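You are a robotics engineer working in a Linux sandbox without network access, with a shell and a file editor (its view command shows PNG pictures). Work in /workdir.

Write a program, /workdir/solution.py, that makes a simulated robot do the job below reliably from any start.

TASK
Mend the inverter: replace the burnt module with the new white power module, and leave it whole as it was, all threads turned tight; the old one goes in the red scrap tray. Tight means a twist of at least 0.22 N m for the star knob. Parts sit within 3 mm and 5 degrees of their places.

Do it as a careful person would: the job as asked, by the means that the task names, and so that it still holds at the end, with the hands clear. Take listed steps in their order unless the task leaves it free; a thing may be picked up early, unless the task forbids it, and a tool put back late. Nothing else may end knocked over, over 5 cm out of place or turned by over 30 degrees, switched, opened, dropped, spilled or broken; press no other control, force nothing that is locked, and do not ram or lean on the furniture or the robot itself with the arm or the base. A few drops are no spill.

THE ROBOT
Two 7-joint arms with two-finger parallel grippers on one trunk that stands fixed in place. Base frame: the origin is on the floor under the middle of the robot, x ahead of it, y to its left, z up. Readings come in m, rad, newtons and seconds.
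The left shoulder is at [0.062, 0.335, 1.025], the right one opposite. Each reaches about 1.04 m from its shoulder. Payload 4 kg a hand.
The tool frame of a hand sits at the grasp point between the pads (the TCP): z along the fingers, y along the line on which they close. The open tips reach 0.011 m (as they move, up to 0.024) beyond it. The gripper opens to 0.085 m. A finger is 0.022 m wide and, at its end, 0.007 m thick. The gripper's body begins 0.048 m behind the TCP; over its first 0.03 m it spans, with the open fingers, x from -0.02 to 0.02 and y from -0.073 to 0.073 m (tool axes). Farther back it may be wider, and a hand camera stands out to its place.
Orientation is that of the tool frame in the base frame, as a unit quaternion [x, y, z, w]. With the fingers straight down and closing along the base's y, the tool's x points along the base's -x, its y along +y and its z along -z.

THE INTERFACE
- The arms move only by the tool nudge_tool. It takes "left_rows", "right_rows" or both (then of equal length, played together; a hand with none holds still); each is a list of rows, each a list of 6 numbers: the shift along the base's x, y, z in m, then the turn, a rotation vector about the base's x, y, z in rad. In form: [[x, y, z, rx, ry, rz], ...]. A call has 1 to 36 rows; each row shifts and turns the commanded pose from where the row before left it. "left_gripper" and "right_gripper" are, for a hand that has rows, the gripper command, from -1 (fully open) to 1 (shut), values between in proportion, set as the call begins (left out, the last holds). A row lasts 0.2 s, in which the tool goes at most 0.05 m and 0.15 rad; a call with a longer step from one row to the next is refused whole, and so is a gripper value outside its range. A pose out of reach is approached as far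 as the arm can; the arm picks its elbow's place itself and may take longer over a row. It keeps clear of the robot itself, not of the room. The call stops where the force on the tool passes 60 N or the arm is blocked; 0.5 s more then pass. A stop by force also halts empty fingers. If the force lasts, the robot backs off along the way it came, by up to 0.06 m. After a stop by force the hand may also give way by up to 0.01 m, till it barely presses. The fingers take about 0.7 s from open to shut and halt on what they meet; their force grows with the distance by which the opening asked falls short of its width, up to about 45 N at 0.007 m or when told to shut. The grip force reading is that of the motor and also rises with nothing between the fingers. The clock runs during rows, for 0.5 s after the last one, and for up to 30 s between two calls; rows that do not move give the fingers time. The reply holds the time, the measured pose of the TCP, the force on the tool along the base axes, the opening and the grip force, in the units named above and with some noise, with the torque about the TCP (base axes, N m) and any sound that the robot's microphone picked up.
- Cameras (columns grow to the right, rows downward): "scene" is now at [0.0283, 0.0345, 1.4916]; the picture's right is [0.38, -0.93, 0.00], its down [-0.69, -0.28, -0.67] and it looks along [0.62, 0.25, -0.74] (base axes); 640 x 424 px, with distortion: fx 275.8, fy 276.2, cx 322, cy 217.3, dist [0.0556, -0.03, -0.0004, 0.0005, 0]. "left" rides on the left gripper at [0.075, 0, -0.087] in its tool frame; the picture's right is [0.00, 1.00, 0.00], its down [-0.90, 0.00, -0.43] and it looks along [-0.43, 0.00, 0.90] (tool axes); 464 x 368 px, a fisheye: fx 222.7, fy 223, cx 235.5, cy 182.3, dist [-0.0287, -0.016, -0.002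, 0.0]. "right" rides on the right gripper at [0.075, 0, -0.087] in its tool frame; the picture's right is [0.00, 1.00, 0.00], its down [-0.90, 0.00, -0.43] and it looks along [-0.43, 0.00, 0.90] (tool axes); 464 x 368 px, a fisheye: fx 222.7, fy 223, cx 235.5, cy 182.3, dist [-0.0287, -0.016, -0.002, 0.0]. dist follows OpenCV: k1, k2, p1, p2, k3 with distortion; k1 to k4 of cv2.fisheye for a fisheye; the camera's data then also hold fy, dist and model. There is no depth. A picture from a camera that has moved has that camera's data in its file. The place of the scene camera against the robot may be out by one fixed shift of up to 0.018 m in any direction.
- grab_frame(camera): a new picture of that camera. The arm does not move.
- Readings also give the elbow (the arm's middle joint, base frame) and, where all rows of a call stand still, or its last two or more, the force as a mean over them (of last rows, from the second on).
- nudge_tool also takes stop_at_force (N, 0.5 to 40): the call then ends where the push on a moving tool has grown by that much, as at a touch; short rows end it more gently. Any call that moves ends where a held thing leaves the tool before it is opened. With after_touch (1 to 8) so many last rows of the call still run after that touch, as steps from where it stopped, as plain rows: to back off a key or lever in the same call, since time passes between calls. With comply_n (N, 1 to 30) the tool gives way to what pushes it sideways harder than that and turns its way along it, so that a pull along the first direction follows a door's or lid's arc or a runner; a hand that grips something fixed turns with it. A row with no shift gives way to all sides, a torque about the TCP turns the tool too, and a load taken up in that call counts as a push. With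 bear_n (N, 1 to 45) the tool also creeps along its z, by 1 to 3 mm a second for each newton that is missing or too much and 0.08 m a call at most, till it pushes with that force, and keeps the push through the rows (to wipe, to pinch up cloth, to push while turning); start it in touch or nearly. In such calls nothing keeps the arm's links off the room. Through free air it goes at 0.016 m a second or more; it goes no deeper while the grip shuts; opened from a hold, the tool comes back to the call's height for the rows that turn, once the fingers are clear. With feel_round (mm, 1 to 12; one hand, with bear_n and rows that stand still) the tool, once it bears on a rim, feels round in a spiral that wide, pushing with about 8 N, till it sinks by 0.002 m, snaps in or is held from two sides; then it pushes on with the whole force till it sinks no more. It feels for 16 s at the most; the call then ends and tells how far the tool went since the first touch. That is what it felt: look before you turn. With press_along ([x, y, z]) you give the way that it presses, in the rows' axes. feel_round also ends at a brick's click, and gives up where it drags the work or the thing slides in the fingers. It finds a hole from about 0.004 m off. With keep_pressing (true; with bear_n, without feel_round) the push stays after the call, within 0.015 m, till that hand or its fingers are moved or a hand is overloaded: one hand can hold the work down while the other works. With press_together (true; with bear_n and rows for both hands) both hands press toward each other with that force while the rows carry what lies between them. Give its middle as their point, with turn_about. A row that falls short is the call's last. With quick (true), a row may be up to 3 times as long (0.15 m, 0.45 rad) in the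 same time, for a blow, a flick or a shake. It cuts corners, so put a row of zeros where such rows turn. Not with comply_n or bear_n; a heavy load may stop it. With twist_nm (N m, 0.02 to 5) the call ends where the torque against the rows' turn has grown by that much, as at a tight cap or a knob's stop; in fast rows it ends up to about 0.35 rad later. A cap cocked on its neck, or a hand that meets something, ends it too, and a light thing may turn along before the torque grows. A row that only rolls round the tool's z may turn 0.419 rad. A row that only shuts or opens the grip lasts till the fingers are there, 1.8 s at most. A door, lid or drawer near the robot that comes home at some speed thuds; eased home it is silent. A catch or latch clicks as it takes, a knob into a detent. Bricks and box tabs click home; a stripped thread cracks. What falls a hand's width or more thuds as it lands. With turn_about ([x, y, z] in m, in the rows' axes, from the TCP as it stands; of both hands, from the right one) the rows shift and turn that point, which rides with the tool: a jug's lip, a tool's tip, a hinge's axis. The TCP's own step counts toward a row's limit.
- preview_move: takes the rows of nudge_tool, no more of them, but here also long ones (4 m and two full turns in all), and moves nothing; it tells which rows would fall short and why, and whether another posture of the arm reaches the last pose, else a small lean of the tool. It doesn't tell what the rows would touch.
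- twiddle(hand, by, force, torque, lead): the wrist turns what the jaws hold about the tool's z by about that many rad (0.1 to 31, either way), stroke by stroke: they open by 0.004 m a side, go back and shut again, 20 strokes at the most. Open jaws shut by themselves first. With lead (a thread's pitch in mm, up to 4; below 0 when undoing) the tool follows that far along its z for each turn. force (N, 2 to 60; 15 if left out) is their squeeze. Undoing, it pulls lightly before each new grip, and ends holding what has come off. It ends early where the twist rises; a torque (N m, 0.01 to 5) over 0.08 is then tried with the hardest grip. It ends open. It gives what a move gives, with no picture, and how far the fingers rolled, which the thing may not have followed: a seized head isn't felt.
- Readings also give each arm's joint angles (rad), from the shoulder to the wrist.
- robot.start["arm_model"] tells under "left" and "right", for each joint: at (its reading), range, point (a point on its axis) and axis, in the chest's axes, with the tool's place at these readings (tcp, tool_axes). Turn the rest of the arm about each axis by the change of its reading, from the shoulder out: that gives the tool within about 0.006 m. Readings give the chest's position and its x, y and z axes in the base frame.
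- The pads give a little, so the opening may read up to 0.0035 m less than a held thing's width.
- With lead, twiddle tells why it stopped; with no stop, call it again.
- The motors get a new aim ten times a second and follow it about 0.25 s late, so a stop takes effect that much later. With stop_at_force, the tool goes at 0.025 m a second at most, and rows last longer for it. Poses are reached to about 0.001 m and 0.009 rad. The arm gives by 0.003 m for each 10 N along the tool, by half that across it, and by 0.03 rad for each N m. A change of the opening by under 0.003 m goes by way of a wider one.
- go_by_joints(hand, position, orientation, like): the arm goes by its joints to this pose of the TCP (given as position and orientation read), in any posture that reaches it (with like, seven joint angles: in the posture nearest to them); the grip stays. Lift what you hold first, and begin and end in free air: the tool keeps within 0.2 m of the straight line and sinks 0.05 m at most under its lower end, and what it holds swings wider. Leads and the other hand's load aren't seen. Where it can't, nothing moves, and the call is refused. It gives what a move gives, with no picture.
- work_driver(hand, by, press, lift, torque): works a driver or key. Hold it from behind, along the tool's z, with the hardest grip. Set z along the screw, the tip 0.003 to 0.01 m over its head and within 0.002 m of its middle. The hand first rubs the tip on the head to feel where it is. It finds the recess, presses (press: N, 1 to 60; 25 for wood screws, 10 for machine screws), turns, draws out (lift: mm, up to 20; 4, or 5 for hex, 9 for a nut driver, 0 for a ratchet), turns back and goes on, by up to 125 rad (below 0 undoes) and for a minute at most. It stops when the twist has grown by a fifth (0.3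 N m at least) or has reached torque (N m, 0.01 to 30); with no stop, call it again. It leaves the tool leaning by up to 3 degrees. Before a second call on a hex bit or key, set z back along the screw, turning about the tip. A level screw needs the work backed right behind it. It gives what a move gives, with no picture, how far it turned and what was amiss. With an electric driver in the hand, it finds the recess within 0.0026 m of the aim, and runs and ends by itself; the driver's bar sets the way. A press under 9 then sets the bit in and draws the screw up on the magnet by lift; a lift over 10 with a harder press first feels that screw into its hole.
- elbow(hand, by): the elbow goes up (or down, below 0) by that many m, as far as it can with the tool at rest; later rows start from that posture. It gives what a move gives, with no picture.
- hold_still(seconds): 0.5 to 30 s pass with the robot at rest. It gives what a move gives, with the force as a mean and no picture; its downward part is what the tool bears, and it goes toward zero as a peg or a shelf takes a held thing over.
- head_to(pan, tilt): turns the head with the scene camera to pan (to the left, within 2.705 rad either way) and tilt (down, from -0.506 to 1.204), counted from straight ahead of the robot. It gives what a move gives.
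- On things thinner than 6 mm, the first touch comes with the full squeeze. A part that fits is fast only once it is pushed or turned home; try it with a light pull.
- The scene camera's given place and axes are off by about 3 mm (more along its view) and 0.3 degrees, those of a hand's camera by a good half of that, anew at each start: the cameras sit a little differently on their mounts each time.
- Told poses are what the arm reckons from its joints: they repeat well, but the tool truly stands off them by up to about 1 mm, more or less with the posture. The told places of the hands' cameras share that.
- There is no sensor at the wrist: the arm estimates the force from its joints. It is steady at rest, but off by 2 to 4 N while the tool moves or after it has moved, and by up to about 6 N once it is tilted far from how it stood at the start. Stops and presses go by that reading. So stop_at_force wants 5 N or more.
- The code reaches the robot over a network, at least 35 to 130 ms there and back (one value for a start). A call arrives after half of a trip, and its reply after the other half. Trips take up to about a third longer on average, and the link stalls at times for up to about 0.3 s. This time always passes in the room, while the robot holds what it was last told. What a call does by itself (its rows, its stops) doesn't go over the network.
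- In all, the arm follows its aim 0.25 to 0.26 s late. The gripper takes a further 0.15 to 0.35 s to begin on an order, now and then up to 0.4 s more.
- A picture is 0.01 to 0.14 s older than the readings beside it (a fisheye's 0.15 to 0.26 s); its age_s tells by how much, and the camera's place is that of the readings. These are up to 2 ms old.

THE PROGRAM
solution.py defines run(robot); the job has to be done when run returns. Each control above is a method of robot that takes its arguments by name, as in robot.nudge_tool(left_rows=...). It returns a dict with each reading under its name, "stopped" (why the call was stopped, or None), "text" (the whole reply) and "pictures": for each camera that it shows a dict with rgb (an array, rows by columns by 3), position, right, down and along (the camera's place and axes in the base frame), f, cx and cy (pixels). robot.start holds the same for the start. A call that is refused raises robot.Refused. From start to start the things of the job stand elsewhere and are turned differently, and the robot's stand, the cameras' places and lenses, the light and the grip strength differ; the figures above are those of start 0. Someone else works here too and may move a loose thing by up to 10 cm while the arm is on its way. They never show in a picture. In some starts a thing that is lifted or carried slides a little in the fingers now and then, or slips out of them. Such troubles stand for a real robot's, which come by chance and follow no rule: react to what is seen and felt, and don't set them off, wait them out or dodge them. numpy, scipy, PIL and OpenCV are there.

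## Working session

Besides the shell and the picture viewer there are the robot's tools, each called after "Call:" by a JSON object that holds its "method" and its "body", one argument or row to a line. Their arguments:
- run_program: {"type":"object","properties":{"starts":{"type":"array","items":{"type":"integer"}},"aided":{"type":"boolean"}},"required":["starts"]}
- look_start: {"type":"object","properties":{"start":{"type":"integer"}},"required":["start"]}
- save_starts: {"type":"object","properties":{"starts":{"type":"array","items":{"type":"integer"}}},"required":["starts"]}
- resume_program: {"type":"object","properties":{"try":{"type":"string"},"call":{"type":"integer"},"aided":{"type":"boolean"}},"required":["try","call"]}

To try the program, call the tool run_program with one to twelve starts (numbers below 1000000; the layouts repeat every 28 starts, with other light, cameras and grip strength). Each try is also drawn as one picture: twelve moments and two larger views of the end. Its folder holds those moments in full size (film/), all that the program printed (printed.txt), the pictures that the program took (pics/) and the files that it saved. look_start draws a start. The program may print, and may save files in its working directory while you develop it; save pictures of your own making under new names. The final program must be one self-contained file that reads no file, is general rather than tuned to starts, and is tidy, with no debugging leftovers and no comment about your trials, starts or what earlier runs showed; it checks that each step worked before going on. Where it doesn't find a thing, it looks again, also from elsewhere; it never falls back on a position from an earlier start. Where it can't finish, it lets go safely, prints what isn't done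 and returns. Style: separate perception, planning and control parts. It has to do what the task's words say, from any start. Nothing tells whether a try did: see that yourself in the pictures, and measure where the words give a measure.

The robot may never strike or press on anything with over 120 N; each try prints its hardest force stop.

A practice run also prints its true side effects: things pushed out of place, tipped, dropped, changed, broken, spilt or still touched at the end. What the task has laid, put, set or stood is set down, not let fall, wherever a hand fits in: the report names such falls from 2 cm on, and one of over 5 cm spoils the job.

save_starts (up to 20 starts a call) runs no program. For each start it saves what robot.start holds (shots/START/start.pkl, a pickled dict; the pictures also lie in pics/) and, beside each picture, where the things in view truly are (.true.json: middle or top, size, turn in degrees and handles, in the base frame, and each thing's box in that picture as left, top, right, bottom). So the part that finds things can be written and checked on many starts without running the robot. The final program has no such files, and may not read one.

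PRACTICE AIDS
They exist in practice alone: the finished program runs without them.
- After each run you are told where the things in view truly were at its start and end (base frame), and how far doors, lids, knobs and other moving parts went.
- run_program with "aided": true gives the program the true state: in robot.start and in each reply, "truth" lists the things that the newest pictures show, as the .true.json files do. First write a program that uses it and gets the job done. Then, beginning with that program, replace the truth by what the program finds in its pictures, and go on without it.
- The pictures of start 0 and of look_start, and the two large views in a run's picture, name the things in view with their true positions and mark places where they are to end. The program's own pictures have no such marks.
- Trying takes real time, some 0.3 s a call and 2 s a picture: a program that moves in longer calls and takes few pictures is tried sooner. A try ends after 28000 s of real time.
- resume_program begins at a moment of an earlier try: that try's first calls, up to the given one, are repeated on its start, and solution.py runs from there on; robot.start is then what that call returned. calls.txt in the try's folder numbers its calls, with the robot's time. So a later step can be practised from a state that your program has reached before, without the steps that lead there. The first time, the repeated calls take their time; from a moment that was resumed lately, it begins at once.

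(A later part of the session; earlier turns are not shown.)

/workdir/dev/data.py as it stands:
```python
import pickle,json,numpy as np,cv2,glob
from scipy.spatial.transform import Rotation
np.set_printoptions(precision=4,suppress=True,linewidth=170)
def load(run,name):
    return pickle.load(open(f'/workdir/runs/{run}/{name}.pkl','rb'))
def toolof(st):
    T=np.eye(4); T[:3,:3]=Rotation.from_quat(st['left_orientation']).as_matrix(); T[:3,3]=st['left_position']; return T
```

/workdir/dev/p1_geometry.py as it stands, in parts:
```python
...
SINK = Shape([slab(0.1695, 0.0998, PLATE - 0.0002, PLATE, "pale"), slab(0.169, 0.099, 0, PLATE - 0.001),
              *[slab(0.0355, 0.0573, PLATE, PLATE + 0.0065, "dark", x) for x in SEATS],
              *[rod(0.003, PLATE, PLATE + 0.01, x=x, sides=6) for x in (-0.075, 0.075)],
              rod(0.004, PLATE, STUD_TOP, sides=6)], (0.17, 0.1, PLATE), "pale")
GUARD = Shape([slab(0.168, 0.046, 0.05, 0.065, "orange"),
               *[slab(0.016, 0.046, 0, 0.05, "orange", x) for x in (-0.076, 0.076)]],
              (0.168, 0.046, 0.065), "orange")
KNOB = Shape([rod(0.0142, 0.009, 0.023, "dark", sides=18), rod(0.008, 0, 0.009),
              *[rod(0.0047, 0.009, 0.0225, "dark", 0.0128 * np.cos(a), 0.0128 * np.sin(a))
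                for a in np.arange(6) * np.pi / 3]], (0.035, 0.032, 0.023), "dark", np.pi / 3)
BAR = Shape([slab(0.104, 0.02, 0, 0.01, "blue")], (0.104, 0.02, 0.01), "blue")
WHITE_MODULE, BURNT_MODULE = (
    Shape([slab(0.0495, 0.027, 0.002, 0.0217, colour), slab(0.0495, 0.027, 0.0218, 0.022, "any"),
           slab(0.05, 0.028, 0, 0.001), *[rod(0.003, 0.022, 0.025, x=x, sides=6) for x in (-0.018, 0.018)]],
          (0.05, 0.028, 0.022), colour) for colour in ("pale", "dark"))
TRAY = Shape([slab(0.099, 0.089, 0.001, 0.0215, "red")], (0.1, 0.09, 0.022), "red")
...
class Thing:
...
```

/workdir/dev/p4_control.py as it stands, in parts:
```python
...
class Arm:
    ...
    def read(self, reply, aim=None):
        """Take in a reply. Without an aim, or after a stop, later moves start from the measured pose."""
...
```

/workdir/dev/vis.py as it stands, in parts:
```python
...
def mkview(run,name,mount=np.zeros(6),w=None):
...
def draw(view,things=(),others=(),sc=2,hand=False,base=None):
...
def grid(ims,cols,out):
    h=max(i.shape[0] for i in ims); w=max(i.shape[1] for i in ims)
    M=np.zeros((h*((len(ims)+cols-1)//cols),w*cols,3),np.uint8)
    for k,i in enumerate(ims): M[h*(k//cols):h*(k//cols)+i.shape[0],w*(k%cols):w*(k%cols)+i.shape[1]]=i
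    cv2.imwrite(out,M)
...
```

```bash
cd /workdir; awk '/== do fit_knob/{f=1} f' runs/017_start4/log.txt | grep -v PIC | cut -c1-330 | sed -n '8,32p'; echo; awk '/== do tighten_knob/{f=1} f' runs/017_start8/log.txt | grep -v PIC | cut -c1-260 | sed -n '1,30p'; grep -h "twiddle.*by=12" runs/017_start*/log.txt | cut -c1-330
```

```text
147 t491 nudge_tool left_rows=3x sum [-0.4  0.5  0. ] -0.3 -> [685.6 504.3 824. ] yaw -112.4 tilt 0.1 w 0.0544 F [1.2, 0.5, -0.4] Tz -0.01 j7 -0.78  
148 t493 nudge_tool left_rows=6x sum [  0.1  -0.1 -20.2] -0.1 stop_at_force=15 -> [685.2 504.5 804. ] yaw -112.8 tilt 0.1 w 0.0544 F [1.2, 1.5, 0.2] Tz 0.01 j7 -0.768  
149 t495 nudge_tool left_rows=9x sum [  0.3  -0.2 -35.2] 0.1 stop_at_force=10 -> [686.2 503.9 768.3] yaw -112.8 tilt 0.1 w 0.0544 F [-1.7, 1.2, -1.2] Tz -0.04 j7 -0.763  
150 t497 nudge_tool left_rows=1x sum [0. 0. 0.] 0.0 left_gripper=1 -> [686.4 503.6 768.7] yaw -112.8 tilt 0.3 w 0.032 F [0.2, 1.3, -1.2] Tz -0.06 j7 -0.768  
      fit_pose knob [686.1 503.9 739.2] yaw 7.1 tilt 0.0 moved [ 0.3 -0.3  0.  -0.  -0.  -3.4] vis 0.53 conf 0.54 ref 0.00 
152 t499 nudge_tool left_rows=5x sum [ 0.  0. 20.] 0.0 stop_at_force=20 -> [685.8 503.7 788.4] yaw -112.8 tilt 0.3 w 0.032 F [-0.1, 1.9, -1.2] Tz -0.15 j7 -0.771  
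== fit_in
153 t503 nudge_tool left_rows=15x sum [ -21.8 -224.5  110.5] 21.9 -> [664.2 278.5 899.1] yaw -90.8 tilt 0.2 w 0.032 F [-0.1, 1.5, -1.1] Tz -0.29 j7 -1.473  
      fit_pose heat sink [664.7 334.  739.2] yaw -90.8 tilt 0.0 moved [-0.1 -0.7 -0.   0.  -0.  -1.2] vis 0.68 conf 0.94 ref 0.06 
      fit_pose knob [664.2 278.6 869.8] yaw 29.2 tilt 0.1 moved [ 0.  -0.   0.3  0.   0.  -0. ] vis 0.53 conf 0.86 ref 0.00 
      allow_for_slide = None [ 0.   0.  29.3] yaw 60.0 tilt 0.3
155 t505 nudge_tool left_rows=4x sum [ 0.6 54.8  0. ] -0.0 -> [664.9 334.3 899.3] yaw -90.8 tilt 0.3 w 0.032 F [1.4, 1.1, -2.1] Tz -0.1 j7 -1.382  
156 t507 nudge_tool left_rows=7x sum [ -0.1  -0.2 -27.8] 0.0 stop_at_force=15 -> [665.2 333.6 871.3] yaw -90.8 tilt 0.3 w 0.032 F [-1.0, 0.5, -0.6] Tz 0.09 j7 -1.374  
157 t508 nudge_tool left_rows=3x sum [-0.2  0.1 -9.9] 0.0 stop_at_force=15 -> [665.  333.9 861.5] yaw -90.8 tilt 0.4 w 0.032 F [0.0, 0.5, -1.7] Tz -0.26 j7 -1.37  
158 t510 nudge_tool left_rows=6x sum [ -0.1  -0.  -22.5] 0.0 stop_at_force=7.0 -> [664.6 333.6 851.1] yaw -90.8 tilt 0.3 w 0.032 F [1.0, 0.7, 0.1] Tz -0.13 j7 -1.368 stopped in row 5: TOUCH 
159 t511 nudge_tool left_rows=4x sum [  0.    0.  -12.2] 0.0 stop_at_force=7.0 -> [664.5 333.6 851.1] yaw -90.6 tilt 0.3 w 0.032 F [1.6, 1.0, -1.0] Tz -0.11 j7 -1.368 stopped in row 3: TOUCH 
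      set_down = 0.00018770041705108362 
160 t562 twiddle hand=left by=12 lead=1.25 force=15 torque=0.25 -> [664.3 334.2 850. ] yaw 121.2 tilt 0.4 w 0.0475 F [-0.2, 0.4, 0.1] Tz -0.2 j7 0.909  ['fingers rolled: 12.008', 'strokes: 5']
161 t624 twiddle hand=left by=12 lead=1.25 force=15 torque=0.25 -> [664.2 334.1 849.5] yaw 153.3 tilt 0.1 w 0.0479 F [0.4, 1.2, -1.5] Tz -0.03 j7 0.435  ['fingers rolled: 12.008', 'strokes: 6']
162 t676 twiddle hand=left by=12 lead=1.25 force=15 torque=0.25 -> [663.3 333.6 848.8] yaw 5.7 tilt 0.5 w 0.0479 F [0.8, 0.1, -2.1] Tz -0.14 j7 2.698  ['fingers rolled: 12.008', 'strokes: 5']
163 t703 twiddle hand=left by=12 lead=1.25 force=15 torque=0.25 -> [664.3 334.1 848.7] yaw 122.8 tilt 0.3 w 0.0479 F [-0.2, 0.5, -0.7] Tz -0.19 j7 0.899 the twist at the wrist rose to the torque asked for ['fingers rolled: 1.728', 'strokes: 3', 'stopped: the twist at the wrist rose to the torque asked for']
PRINT fit knob: it did not run down its thread; trying again
== recover
164 t704 nudge_tool left_rows=1x sum [0. 0. 0.] 0.0 left_gripper=-0.46 -> [664.3 334.1 848.7] yaw 122.8 tilt 0.3 w 0.0619 F [-0.6, 0.6, -0.8] Tz -0.18 j7 0.899  
165 t706 nudge_tool left_rows=9x sum [ 0.  0. 40.] 0.0 -> [664.3 334.  888.3] yaw 122.7 tilt 0.4 w 0.0619 F [-1.6, 0.7, -1.1] Tz -0.24 j7 0.908  

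== do tighten_knob
== close_on knob
158 t681 nudge_tool left_rows=1x sum [0. 0. 0.] 0.0 left_gripper=-1.0 -> [665.  284.8 874.9] yaw 129.1 tilt 0.9 w 0.0852 F [1.0, -2.2, -0.1] Tz 0.01 j7 0.73  
159 t686 nudge_tool left_rows=21x sum [  0.9 -56.1  24.3] 141.3 -> [666.5 229.3 899.3] yaw -89.6 tilt 0.1 w 0.0852 F [0.6, 0.7, 1.4] Tz 0.0 j7 -1.555  
      fit_pose heat sink [665.8 284.3 739. ] yaw -90.0 tilt 0.0 moved [ 0.2  0.5 -0.  -0.  -0.  -4.5] vis 0.68 conf 0.96 ref 0.04 
      fit_pose knob [665.6 284.3 814. ] yaw -109.7 tilt 0.0 moved [  -0.1    0.    -0.     0.     0.  -344.8] vis 1.00 conf 0.59 ref 0.22 
      fit_pose knob [666.2 284.5 814. ] yaw -56.8 tilt 0.0 moved [  0.4   0.1  -0.   -0.    0.  316.8] vis 1.00 conf 0.56 ref 0.15 
      fit_pose knob [665.8 284.5 814. ] yaw -52.2 tilt 0.0 moved [  0.1   0.2   0.    0.   -0.  135.3] vis 1.00 conf 0.61 ref 0.22 
      fit_pose knob [665.8 284.5 814. ] yaw -52.1 tilt 0.0 moved [   0.1    0.1    0.     0.     0.  -123.5] vis 1.00 conf 0.61 ref 0.22 
161 t688 nudge_tool left_rows=1x sum [0. 0. 0.] 0.0 left_gripper=-0.27 -> [666.5 229.4 899.3] yaw -89.7 tilt 0.1 w 0.0544 F [1.0, 0.5, 1.5] Tz -0.06 j7 -1.555  
162 t690 nudge_tool left_rows=6x sum [-0.  55.4  0. ] -27.2 -> [667.1 284.3 900. ] yaw -117.0 tilt 0.1 w 0.0544 F [0.6, -0.9, 0.4] Tz -0.05 j7 -1.038  
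163 t692 nudge_tool left_rows=6x sum [ -0.5   0.1 -21. ] 0.1 stop_at_force=15 -> [666.5 284.6 878.3] yaw -116.9 tilt 0.1 w 0.0544 F [0.1, -0.7, 1.0] Tz 0.01 j7 -1.033  
164 t694 nudge_tool left_rows=9x sum [ -0.2  -0.1 -34.9] 0.0 stop_at_force=10 -> [666.4 284.1 843.3] yaw -116.9 tilt 0.1 w 0.0544 F [1.7, -0.9, 1.6] Tz 0.03 j7 -1.025  
165 t696 nudge_tool left_rows=1x sum [0. 0. 0.] 0.0 left_gripper=1 -> [665.5 284.8 843.7] yaw -116.7 tilt 0.3 w 0.0328 F [-1.5, 0.2, 2.1] Tz 0.04 j7 -1.028  
166 t700 nudge_tool left_rows=30x sum [0. 0. 0.] -34.4 bear_n=15 twist_nm=0.38 -> [665.5 284.8 843.6] yaw -125.3 tilt 0.3 w 0.0328 F [0.9, -1.2, 1.0] Tz 0.03 j7 -0.897 stopped in row 9: the torque grew by the amount asked; the commanded pose is now the measure
PRINT tighten knob: it is not tight yet; trying again
== recover
167 t702 nudge_tool left_rows=1x sum [0. 0. 0.] 0.0 left_gripper=-0.1 -> [665.4 284.6 843.5] yaw -125.5 tilt 0.3 w 0.0473 F [0.7, -1.2, 0.3] Tz -0.07 j7 -0.894  
168 t704 nudge_tool left_rows=9x sum [ 0.  0. 40.] 0.0 -> [665.6 284.8 882.8] yaw -125.5 tilt 0.3 w 0.0473 F [1.7, -1.6, 0.5] Tz -0.2 j7 -0.902  
== close_on knob
169 t706 nudge_tool left_rows=1x sum [0. 0. 0.] 0.0 left_gripper=-1.0 -> [665.6 284.8 882.5] yaw -125.5 tilt 0.3 w 0.0852 F [2.0, -1.9, 0.8] Tz -0.17 j7 -0.902  
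170 t708 nudge_tool left_rows=7x sum [  0.3 -55.5  15.4] 35.4 -> [666.6 229.  898.3] yaw -90.0 tilt 0.3 w 0.0852 F [-0.1, -1.0, 1.1] Tz -0.07 j7 -1.553  
      fit_pose heat sink [665.7 283.7 739. ] yaw -90.3 tilt 0.0 moved [-0.  -0.6 -0.  -0.  -0.  -5.7] vis 0.69 conf 0.95 ref 0.03 
      fit_pose knob [665.8 284.  814. ] yaw -61.1 tilt 0.0 moved [ -0.3   0.2   0.    0.   -0.  -69.6] vis 1.00 conf 0.66 ref 0.21 
      fit_pose knob [666.  283.9 814. ] yaw -60.2 tilt 0.0 moved [  -0.1    0.1   -0.     0.    -0.  -315.8] vis 1.00 conf 0.66 ref 0.23 
      fit_pose knob [666.3 283.5 814. ] yaw -13.3 tilt 0.0 moved [  0.2  -0.4   0.    0.    0.  241.4] vis 1.00 conf 0.33 ref 0.27 
      fit_pose knob [665.8 284.  814. ] yaw -1.4 tilt 0.0 moved [ -0.3   0.2   0.    0.   -0.  187.1] vis 1.00 conf 0.66 ref 0.21 
172 t710 nudge_tool left_rows=1x sum [0. 0. 0.] 0.0 left_gripper=-0.27 -> [666.4 229.2 898.4] yaw -90.2 tilt 0.3 w 0.0541 F [0.2, -0.5, 1.4] Tz -0.09 j7 -1.552  
173 t712 nudge_tool left_rows=6x sum [-0.4 54.9  0. ] -31.2 -> [666.3 284.3 898.2] yaw -121.7 tilt 0.1 w 0.0541 F [-0.7, -1.8, 1.2] Tz -0.02 j7 -0.965  
174 t713 nudge_tool left_rows=5x sum [ -0.3  -0.1 -19.9] 0.3 stop_at_force=15 -> [665.4 283.8 877.9] yaw -121.1 tilt 0.2 w 0.0541 F [0.1, -2.2, 2.4] Tz 0.02 j7 -0.97  
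154 t546 twiddle hand=left by=12 lead=1.25 force=15 torque=0.25 -> [663.5 334.4 849.6] yaw 122.0 tilt 1.0 w 0.0475 F [-1.2, 1.2, 0.9] Tz -0.16 j7 0.895  ['fingers rolled: 12.008', 'strokes: 5']
155 t610 twiddle hand=left by=12 lead=1.25 force=15 torque=0.25 -> [664.1 333.4 847.2] yaw 154.4 tilt 1.0 w 0.0475 F [-0.3, -0.6, 2.1] Tz -0.12 j7 0.407  ['fingers rolled: 12.008', 'strokes: 6']
156 t662 twiddle hand=left by=12 lead=1.25 force=15 torque=0.25 -> [663.  333.8 844.5] yaw 6.4 tilt 0.6 w 0.0475 F [-0.4, 0.5, 0.7] Tz -0.17 j7 2.681  ['fingers rolled: 12.008', 'strokes: 5']
157 t688 twiddle hand=left by=12 lead=1.25 force=15 torque=0.25 -> [663.7 333.8 844.8] yaw 121.4 tilt 0.5 w 0.0475 F [-0.2, 2.6, -0.2] Tz -0.14 j7 0.913 the twist at the wrist rose to the torque asked for ['fingers rolled: 1.728', 'strokes: 3', 'stopped: the twist at the wrist rose to the torque asked for']
170 t564 twiddle hand=left by=12 lead=1.25 force=15 torque=0.25 -> [665.6 284.7 849.1] yaw 123.6 tilt 1.3 w 0.0476 F [0.3, 0.1, 0.4] Tz 0.01 j7 0.813  ['fingers rolled: 12.008', 'strokes: 5']
171 t627 twiddle hand=left by=12 lead=1.25 force=15 torque=0.25 -> [665.1 285.  846.9] yaw 155.9 tilt 1.1 w 0.0476 F [-0.5, 0.9, 0.5] Tz 0.0 j7 0.333  ['fingers rolled: 12.008', 'strokes: 6']
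172 t679 twiddle hand=left by=12 lead=1.25 force=15 torque=0.25 -> [665.9 284.4 843.9] yaw 8.3 tilt 1.0 w 0.0476 F [-0.3, 0.4, 0.3] Tz 0.03 j7 2.599  ['fingers rolled: 12.008', 'strokes: 5']
173 t704 twiddle hand=left by=12 lead=1.25 force=15 torque=0.25 -> [665.8 284.1 844.3] yaw 122.4 tilt 1.0 w 0.0476 F [-0.6, 0.3, 1.4] Tz -0.13 j7 0.836 the twist at the wrist rose to the torque asked for ['fingers rolled: 1.728', 'strokes: 3', 'stopped: the twist at the wrist rose to the torque asked for']
154 t527 twiddle hand=left by=12 lead=1.25 force=15 torque=0.25 -> [665.1 333.7 849.5] yaw 122.3 tilt 0.3 w 0.0475 F [0.6, -0.2, -0.3] Tz 0.27 j7 0.895  ['fingers rolled: 12.008', 'strokes: 5']
155 t588 twiddle hand=left by=12 lead=1.25 force=15 torque=0.25 -> [665.2 333.7 848.7] yaw 153.9 tilt 0.5 w 0.0481 F [-0.3, 0.0, 0.7] Tz 0.08 j7 0.419  ['fingers rolled: 12.008', 'strokes: 6']
156 t639 twiddle hand=left by=12 lead=1.25 force=15 torque=0.25 -> [664.5 333.8 848.6] yaw 6.7 tilt 0.4 w 0.0481 F [-0.2, -0.4, 2.1] Tz 0.09 j7 2.688  ['fingers rolled: 12.008', 'strokes: 5']
157 t665 twiddle hand=left by=12 lead=1.25 force=15 torque=0.25 -> [665.3 333.5 849. ] yaw 122.0 tilt 0.1 w 0.0481 F [0.4, 0.4, 2.4] Tz 0.25 j7 0.911 the twist at the wrist rose to the torque asked for ['fingers rolled: 1.728', 'strokes: 3', 'stopped: the twist at the wrist rose to the torque asked for']
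158 t541 twiddle hand=left by=12 lead=1.25 force=15 torque=0.25 -> [664.8 334.9 849.8] yaw 121.7 tilt 0.6 w 0.0477 F [-0.1, 2.3, -1.3] Tz -0.13 j7 0.902  ['fingers rolled: 12.008', 'strokes: 5']
159 t604 twiddle hand=left by=12 lead=1.25 force=15 torque=0.25 -> [665.  334.6 848.6] yaw 153.8 tilt 0.5 w 0.048 F [0.5, 0.5, 0.3] Tz 0.05 j7 0.422  ['fingers rolled: 12.008', 'strokes: 6']
160 t657 twiddle hand=left by=12 lead=1.25 force=15 torque=0.25 -> [664.6 335.  847.1] yaw 6.4 tilt 0.3 w 0.048 F [0.1, 1.9, 0.7] Tz 0.09 j7 2.69  ['fingers rolled: 12.008', 'strokes: 5']
161 t683 twiddle hand=left by=12 lead=1.25 force=15 torque=0.25 -> [665.2 334.5 847.6] yaw 125.4 tilt 0.1 w 0.048 F [-0.2, 1.6, 0.8] Tz 0.05 j7 0.864 the twist at the wrist rose to the torque asked for ['fingers rolled: 1.728', 'strokes: 3', 'stopped: the twist at the wrist rose to the torque asked for']
158 t549 twiddle hand=left by=12 lead=1.25 force=15 torque=0.25 -> [664.9 335.3 849.7] yaw 122.8 tilt 0.3 w 0.0475 F [-0.7, 0.7, 0.2] Tz 0.22 j7 0.925  ['fingers rolled: 12.008', 'strokes: 5']
159 t611 twiddle hand=left by=12 lead=1.25 force=15 torque=0.25 -> [665.4 334.6 848.8] yaw 155.5 tilt 1.1 w 0.0479 F [-0.1, 0.5, 1.3] Tz 0.12 j7 0.422  ['fingers rolled: 12.008', 'strokes: 6']
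160 t662 twiddle hand=left by=12 lead=1.25 force=15 torque=0.25 -> [665.3 334.4 846.7] yaw 7.9 tilt 1.1 w 0.0479 F [0.2, 1.6, -1.1] Tz 0.05 j7 2.677  ['fingers rolled: 12.008', 'strokes: 5']
161 t688 twiddle hand=left by=12 lead=1.25 force=15 torque=0.25 -> [664.7 335.7 847. ] yaw 122.1 tilt 1.5 w 0.0479 F [-0.1, 0.3, 0.7] Tz 0.31 j7 0.93 the twist at the wrist rose to the torque asked for ['fingers rolled: 1.728', 'strokes: 3', 'stopped: the twist at the wrist rose to the torque asked for']
154 t545 twiddle hand=left by=12 lead=1.25 force=15 torque=0.25 -> [664.9 285.3 848.4] yaw 122.7 tilt 0.2 w 0.0476 F [-0.1, -1.5, 0.0] Tz -0.16 j7 0.815  ['fingers rolled: 12.008', 'strokes: 5']
155 t607 twiddle hand=left by=12 lead=1.25 force=15 torque=0.25 -> [665.2 285.4 847.9] yaw 155.6 tilt 0.3 w 0.0479 F [0.3, -0.4, -0.1] Tz -0.13 j7 0.325  ['fingers rolled: 12.008', 'strokes: 6']
156 t657 twiddle hand=left by=12 lead=1.25 force=15 torque=0.25 -> [664.9 284.9 845.2] yaw 7.9 tilt 1.1 w 0.0479 F [0.4, -0.8, -0.4] Tz -0.2 j7 2.592  ['fingers rolled: 12.008', 'strokes: 5']
157 t683 twiddle hand=left by=12 lead=1.25 force=15 torque=0.25 -> [664.9 284.9 845. ] yaw 123.6 tilt 0.7 w 0.0479 F [0.5, -0.7, -1.8] Tz -0.1 j7 0.799 the twist at the wrist rose to the torque asked for ['fingers rolled: 1.728', 'strokes: 3', 'stopped: the twist at the wrist rose to the torque asked for']
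160 t562 twiddle hand=left by=12 lead=1.25 force=15 torque=0.25 -> [664.3 334.2 850. ] yaw 121.2 tilt 0.4 w 0.0475 F [-0.2, 0.4, 0.1] Tz -0.2 j7 0.909  ['fingers rolled: 12.008', 'strokes: 5']
161 t624 twiddle hand=left by=12 lead=1.25 force=15 torque=0.25 -> [664.2 334.1 849.5] yaw 153.3 tilt 0.1 w 0.0479 F [0.4, 1.2, -1.5] Tz -0.03 j7 0.435  ['fingers rolled: 12.008', 'strokes: 6']
162 t676 twiddle hand=left by=12 lead=1.25 force=15 torque=0.25 -> [663.3 333.6 848.8] yaw 5.7 tilt 0.5 w 0.0479 F [0.8, 0.1, -2.1] Tz -0.14 j7 2.698  ['fingers rolled: 12.008', 'strokes: 5']
163 t703 twiddle hand=left by=12 lead=1.25 force=15 torque=0.25 -> [664.3 334.1 848.7] yaw 122.8 tilt 0.3 w 0.0479 F [-0.2, 0.5, -0.7] Tz -0.19 j7 0.899 the twist at the wrist rose to the torque asked for ['fingers rolled: 1.728', 'strokes: 3', 'stopped: the twist at the wrist rose to the torque asked for']
168 t566 twiddle hand=left by=12 lead=1.25 force=15 torque=0.25 -> [665.4 335.2 848.9] yaw 123.0 tilt 0.9 w 0.0477 F [0.1, 0.2, 0.8] Tz 0.0 j7 0.89  ['fingers rolled: 12.008', 'strokes: 5']
169 t630 twiddle hand=left by=12 lead=1.25 force=15 torque=0.25 -> [665.4 335.  847.8] yaw 155.8 tilt 0.8 w 0.0477 F [1.6, -0.8, 0.4] Tz 0.02 j7 0.394  ['fingers rolled: 12.008', 'strokes: 6']
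170 t682 twiddle hand=left by=12 lead=1.25 force=15 torque=0.25 -> [665.5 335.  845.1] yaw 8.6 tilt 0.5 w 0.0477 F [0.9, 0.6, 1.3] Tz 0.01 j7 2.655  ['fingers rolled: 12.008', 'strokes: 5']
171 t708 twiddle hand=left by=12 lead=1.25 force=15 torque=0.25 -> [665.4 334.2 845.2] yaw 123.8 tilt 0.3 w 0.0477 F [0.6, -0.5, 0.7] Tz 0.04 j7 0.883 the twist at the wrist rose to the torque asked for ['fingers rolled: 1.728', 'strokes: 3', 'stopped: the twist at the wrist rose to the torque asked for']
152 t536 twiddle hand=left by=12 lead=1.25 force=15 torque=0.25 -> [665.5 284.8 848.1] yaw 122.6 tilt 0.4 w 0.0476 F [0.9, -2.0, 1.2] Tz -0.08 j7 0.857  ['fingers rolled: 12.008', 'strokes: 5']
153 t598 twiddle hand=left by=12 lead=1.25 force=15 torque=0.25 -> [665.5 284.6 846.2] yaw 155.2 tilt 0.7 w 0.0476 F [1.2, -0.4, -1.1] Tz 0.02 j7 0.342  ['fingers rolled: 12.008', 'strokes: 6']
154 t650 twiddle hand=left by=12 lead=1.25 force=15 torque=0.25 -> [666.  284.6 844.9] yaw 7.3 tilt 0.4 w 0.0476 F [0.0, 0.1, 1.0] Tz -0.03 j7 2.608  ['fingers rolled: 12.008', 'strokes: 5']
155 t677 twiddle hand=left by=12 lead=1.25 force=15 torque=0.25 -> [664.9 285.  844.7] yaw 129.0 tilt 0.9 w 0.0476 F [1.3, -0.9, 2.1] Tz -0.06 j7 0.724 the twist at the wrist rose to the torque asked for ['fingers rolled: 1.728', 'strokes: 3', 'stopped: the twist at the wrist rose to the torque asked for']
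```

```bash
cd /workdir && awk '/== park/{f=1} f' runs/017_start10/log.txt | grep -v PIC | cut -c1-200 | head -8; grep -B12 -m1 "== park" runs/017_start10/log.txt | grep -v PIC | cut -c1-200; for s in 11 13; do grep -B5 "== hunt" runs/017_start$s/log.txt | grep -v PIC| cut -c1-200; done; grep -B8 "did not close" runs/017_start6/log.txt | grep -v PIC| cut -c1-200
```

```text
== park
26 t54 nudge_tool left_rows=13x sum [  0.  244.3  50. ] -0.2 -> [665.  577.9 910.7] yaw -90.2 tilt 0.2 w 0.046 F [-0.5, 0.3, -1.0] Tz 0.08 j7 -0.983  
27 t59 nudge_tool left_rows=19x sum [  0.1   0.2 -87.8] -0.0 stop_at_force=15 -> [665.3 578.  822.1] yaw -90.2 tilt 0.0 w 0.046 F [-0.4, -0.1, -1.3] Tz -0.12 j7 -0.937  
28 t60 nudge_tool left_rows=10x sum [ -0.1   0.2 -36.6] -0.0 stop_at_force=7.0 -> [665.8 578.5 811.9] yaw -90.2 tilt 0.1 w 0.046 F [-0.7, -0.3, 2.4] Tz -0.17 j7 -0.935 stopped in row 5: TOUCH 
29 t61 nudge_tool left_rows=7x sum [  0.   0. -26.] 0.0 stop_at_force=7.0 -> [665.9 578.6 811.9] yaw -90.2 tilt 0.2 w 0.046 F [0.6, -0.1, 1.1] Tz -0.13 j7 -0.935 stopped in row 3: TOUCH 
      set_down = 0.013999993440671831 
30 t63 nudge_tool left_rows=5x sum [ 0.  0. 20.] 0.0 -> [665.1 578.3 831.9] yaw -90.2 tilt 0.0 w 0.046 F [0.5, 0.3, -1.6] Tz -0.07 j7 -0.942  
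31 t64 nudge_tool left_rows=3x sum [ 0. -0.  0.] 0.0 -> [665.2 578.  831.9] yaw -90.2 tilt 0.0 w 0.046 F [0.3, 1.0, -1.6] Tz -0.07 j7 -0.942  
16 t38 nudge_tool left_rows=1x sum [0. 0. 0.] 0.0 left_gripper=-1.0 -> [666.5 334.7 894.6] yaw -89.8 tilt 0.1 w 0.0853 F [-0.1, 0.9, -0.5] Tz 0.08 j7 -1.293  
17 t40 nudge_tool left_rows=3x sum [-1.2 -0.7  1.4] 0.0 -> [665.3 334.1 895.9] yaw -89.8 tilt 0.1 w 0.0853 F [-0.2, 0.2, -0.4] Tz 0.01 j7 -1.293  
      fit_pose guard [665.1 334.  783. ] yaw -89.9 tilt 0.0 moved [-0.   0.1  0.  -0.   0.  -1.4] vis 1.00 conf 1.00 ref 0.00 
19 t42 nudge_tool left_rows=1x sum [0. 0. 0.] 0.0 left_gripper=-0.65 -> [665.1 334.2 895.8] yaw -89.8 tilt 0.5 w 0.0704 F [-0.7, 0.3, -0.3] Tz 0.01 j7 -1.292  
20 t43 nudge_tool left_rows=3x sum [-0.1  0.   0. ] -0.1 -> [665.1 334.2 895.7] yaw -89.8 tilt 0.5 w 0.0704 F [-0.8, 0.1, -0.3] Tz 0.02 j7 -1.292  
21 t44 nudge_tool left_rows=5x sum [  0.   -0.1 -20. ] -0.1 stop_at_force=15 -> [664.9 333.8 875.4] yaw -89.8 tilt 0.2 w 0.0704 F [0.1, 1.1, -0.2] Tz 0.18 j7 -1.285  
22 t47 nudge_tool left_rows=9x sum [  0.1   0.1 -34.8] -0.1 stop_at_force=10 -> [665.3 333.4 840.4] yaw -89.8 tilt 0.2 w 0.0704 F [0.2, 0.4, 0.9] Tz 0.04 j7 -1.269  
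23 t49 nudge_tool left_rows=1x sum [0. 0. 0.] 0.0 left_gripper=1 -> [665.7 333.5 840.9] yaw -90.2 tilt 0.0 w 0.0456 F [1.3, -2.7, -0.1] Tz 0.07 j7 -1.264  
      fit_pose guard [665.4 334.1 783. ] yaw -89.9 tilt 0.0 moved [ 0.3  0.1 -0.  -0.  -0.   1. ] vis 0.51 conf 1.00 ref 0.00 
25 t50 nudge_tool left_rows=5x sum [ 0.  0. 20.] 0.0 stop_at_force=20 -> [665.2 333.7 861.4] yaw -90.2 tilt 0.2 w 0.046 F [-1.5, -1.3, -1.0] Tz -0.06 j7 -1.276  ['heard: pop']
== park
== fit_in
122 t428 nudge_tool left_rows=13x sum [120.9 100.5 112.7] 0.1 -> [665.8 279.8 899.6] yaw -90.3 tilt 0.2 w 0.02 F [-2.8, 1.4, -1.8] Tz -0.2 j7 -1.466  
      fit_pose heat sink [664.8 336.3 739.9] yaw -90.1 tilt 0.0 moved [-1.   1.4  0.  -0.   0.  -1.2] vis 0.74 conf 0.79 ref 0.20 
      search heat sink [664.8 336.4 739.9] yaw -90.0 tilt 0.0 moved [-0.9  1.5  0.  -0.   0.  -0.4] vis 0.88 conf 0.75 ref 0.24 
== hunt
14 t29 nudge_tool left_rows=16x sum [ -0.2   0.2 -70.5] 0.0 stop_at_force=15 -> [664.2 286.  892.1] yaw -90.0 tilt 0.2 w 0.0853 F [-1.0, 0.4, 0.2] Tz 0.06 j7 -1.408  
      search guard [665.  284.6 782.9] yaw -90.1 tilt 0.0 moved [ 0.  -1.2  0.6 -0.  -0.   1.2] vis 1.00 conf 0.99 ref 0.00 
      calibrate guard [665.4 286.1 782.9] yaw -90.1 tilt 0.0 moved [ 0.4  1.5  0.   0.   0.  -0.2] vis 1.00 conf 0.97 ref 0.00 [ 0.0006 -0.0001  0.0001 -0.0033  0.0028  0.0005]
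      search scrap tray [721.5 109.7 739.9] yaw -90.5 tilt 0.0 moved [  56.1 -176.4   -0.     0.     0.    -6.4] vis 1.00 conf 0.65 ref 0.08 
== hunt
--
== fit_in
126 t435 nudge_tool left_rows=17x sum [  89.9 -285.4  112.7] 0.1 -> [665.  230.5 900.5] yaw -90.2 tilt 0.4 w 0.02 F [-0.5, 0.6, -0.5] Tz -0.08 j7 -1.559  
      fit_pose heat sink [665.5 286.3 739.9] yaw -90.1 tilt 0.0 moved [ 0.3  1.   0.   0.  -0.   0.7] vis 0.77 conf 0.76 ref 0.19 
      search heat sink [665.5 286.3 739.9] yaw -90.0 tilt 0.0 moved [0.3 1.  0.  0.  0.  0.9] vis 0.91 conf 0.67 ref 0.30 
== hunt
137 t464 nudge_tool left_rows=17x sum [  0.2  -0.2 -75.3] -0.1 stop_at_force=15 -> [560.6 480.9 823.7] yaw -121.8 tilt 0.1 w 0.0849 F [0.1, -1.0, 0.8] Tz -0.03 j7 -0.557  
      fit_pose knob [562.1 480.1 739.2] yaw -2.2 tilt 0.0 moved [ 1. -0.  0. -0.  0. -1.] vis 1.00 conf 1.00 ref 0.00 
139 t466 nudge_tool left_rows=1x sum [0. 0. 0.] 0.0 left_gripper=-0.27 -> [561.1 480.3 823.9] yaw -121.9 tilt 0.3 w 0.0539 F [0.3, -0.8, 0.6] Tz 0.07 j7 -0.567  
140 t468 nudge_tool left_rows=3x sum [ 1.2 -0.4  0. ] -0.2 -> [562.4 479.7 823.9] yaw -122.4 tilt 0.3 w 0.0539 F [0.5, -0.5, 0.4] Tz 0.08 j7 -0.562  
141 t469 nudge_tool left_rows=6x sum [ -0.2   0.2 -20. ] 0.1 stop_at_force=15 -> [561.7 480.8 803.6] yaw -122.4 tilt 0.1 w 0.0539 F [0.0, 0.1, 0.9] Tz -0.04 j7 -0.545  
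142 t472 nudge_tool left_rows=9x sum [  0.2  -0.4 -34.9] 0.1 stop_at_force=10 -> [561.8 479.7 768.4] yaw -122.4 tilt 0.1 w 0.0539 F [0.9, -1.0, 0.5] Tz 0.06 j7 -0.534  
143 t473 nudge_tool left_rows=1x sum [0. 0. 0.] 0.0 left_gripper=1 -> [561.8 479.8 768.7] yaw -122.0 tilt 0.1 w 0.0 F [1.2, -1.1, -0.2] Tz 0.09 j7 -0.539  
PRINT fit knob: the fingers did not close on it; trying again
```

```bash
cd /workdir && grep -c "heard: pop" runs/017_start*/log.txt | tr '\n' ' '; grep -ho "heard: [a-z, ]*" runs/017_start*/log.txt | sort | uniq -c; grep -h "set_down" runs/017_start10/log.txt; grep -E "^(160|171) PIC" runs/017_start8/log.txt | grep -o "star[^;]*"; cat > /tmp/a.py <<'E'
exec(open('/workdir/dev/vis.py').read())
NM={'new module':WHITE_MODULE,'burnt module':BURNT_MODULE,'guard':GUARD,'knob':KNOB,'clamp bar':BAR,'heat sink':SINK,'scrap tray':TRAY,'module 0':WHITE_MODULE,'module 1':WHITE_MODULE}
def scene(d,v):
    o=[Thing(n,NM[n],F) for n,F in d['things'].items()]
    if d['load']: o.append(Thing('load',NM[d['load'][0]],v.tool@d['load'][1]))
    return o
ims=[]
for run,n,w in (('017_start11','p123','heat sink'),('017_start13','p127','heat sink'),('017_start8','p160','knob'),('017_start13','p015','scrap tray')):
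    d=load(run,n); v,d=mkview(run,n,d['mount']); o=scene(d,v)
    t=[x for x in o if x.name==w]
    im=draw(v,t,o,sc=3)
    ims+= [im[0:3*280,3*70:3*400]]
grid(ims,2,'/tmp/o.png')
E
python3 /tmp/a.py; python3 - <<'E'
s=open('/workdir/dev/vis.py').read()
s+='''NM={'new module':WHITE_MODULE,'burnt module':BURNT_MODULE,'guard':GUARD,'knob':KNOB,'clamp bar':BAR,'heat sink':SINK,'scrap tray':TRAY,'module 0':WHITE_MODULE,'module 1':WHITE_MODULE}
def shot(run,n):
    d=load(run,n); v,d=mkview(run,n,d['mount'])
    o={k:Thing(k,NM[k],F) for k,F in d['things'].items()}
    if d['load']: o['load']=Thing(d['load'][0],NM[d['load'][0]],v.tool@d['load'][1])
    return v,o,d
def shots(pattern):
    for f in sorted(glob.glob(f'/workdir/runs/{pattern}/p[0-9]*.pkl')):
        yield f.split('/')[-2],os.path.basename(f)[:-4]
'''
open('/workdir/dev/vis.py','w').write(s)
E
```

```text
runs/017_start10/log.txt:1 runs/017_start11/log.txt:1 runs/017_start12/log.txt:1 runs/017_start13/log.txt:1 runs/017_start14/log.txt:1 runs/017_start15/log.txt:1 runs/017_start16/log.txt:1 runs/017_start17/log.txt:1 runs/017_start26/log.txt:1 runs/017_start4/log.txt:1 runs/017_start6/log.txt:1 runs/017_start8/log.txt:1      12 heard: pop
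      set_down = 0.013999993440671831 
      set_down = 0.014099993440671931 
      set_down = 0.013899993440671842 
      set_down = 0.013799993440671853 
      set_down = 0.013899993440671842 
      set_down = 0.013899993440671842 
      set_down = 0.013799993440671853 
      set_down = 0.013799993440671853 
      set_down = 0.013799993440671853 
      set_down = 0.013599993440671875 
star [0.665, 0.285] 0.815 y9.0 t0
star [0.665, 0.285] 0.815 y-1.0 t0
```

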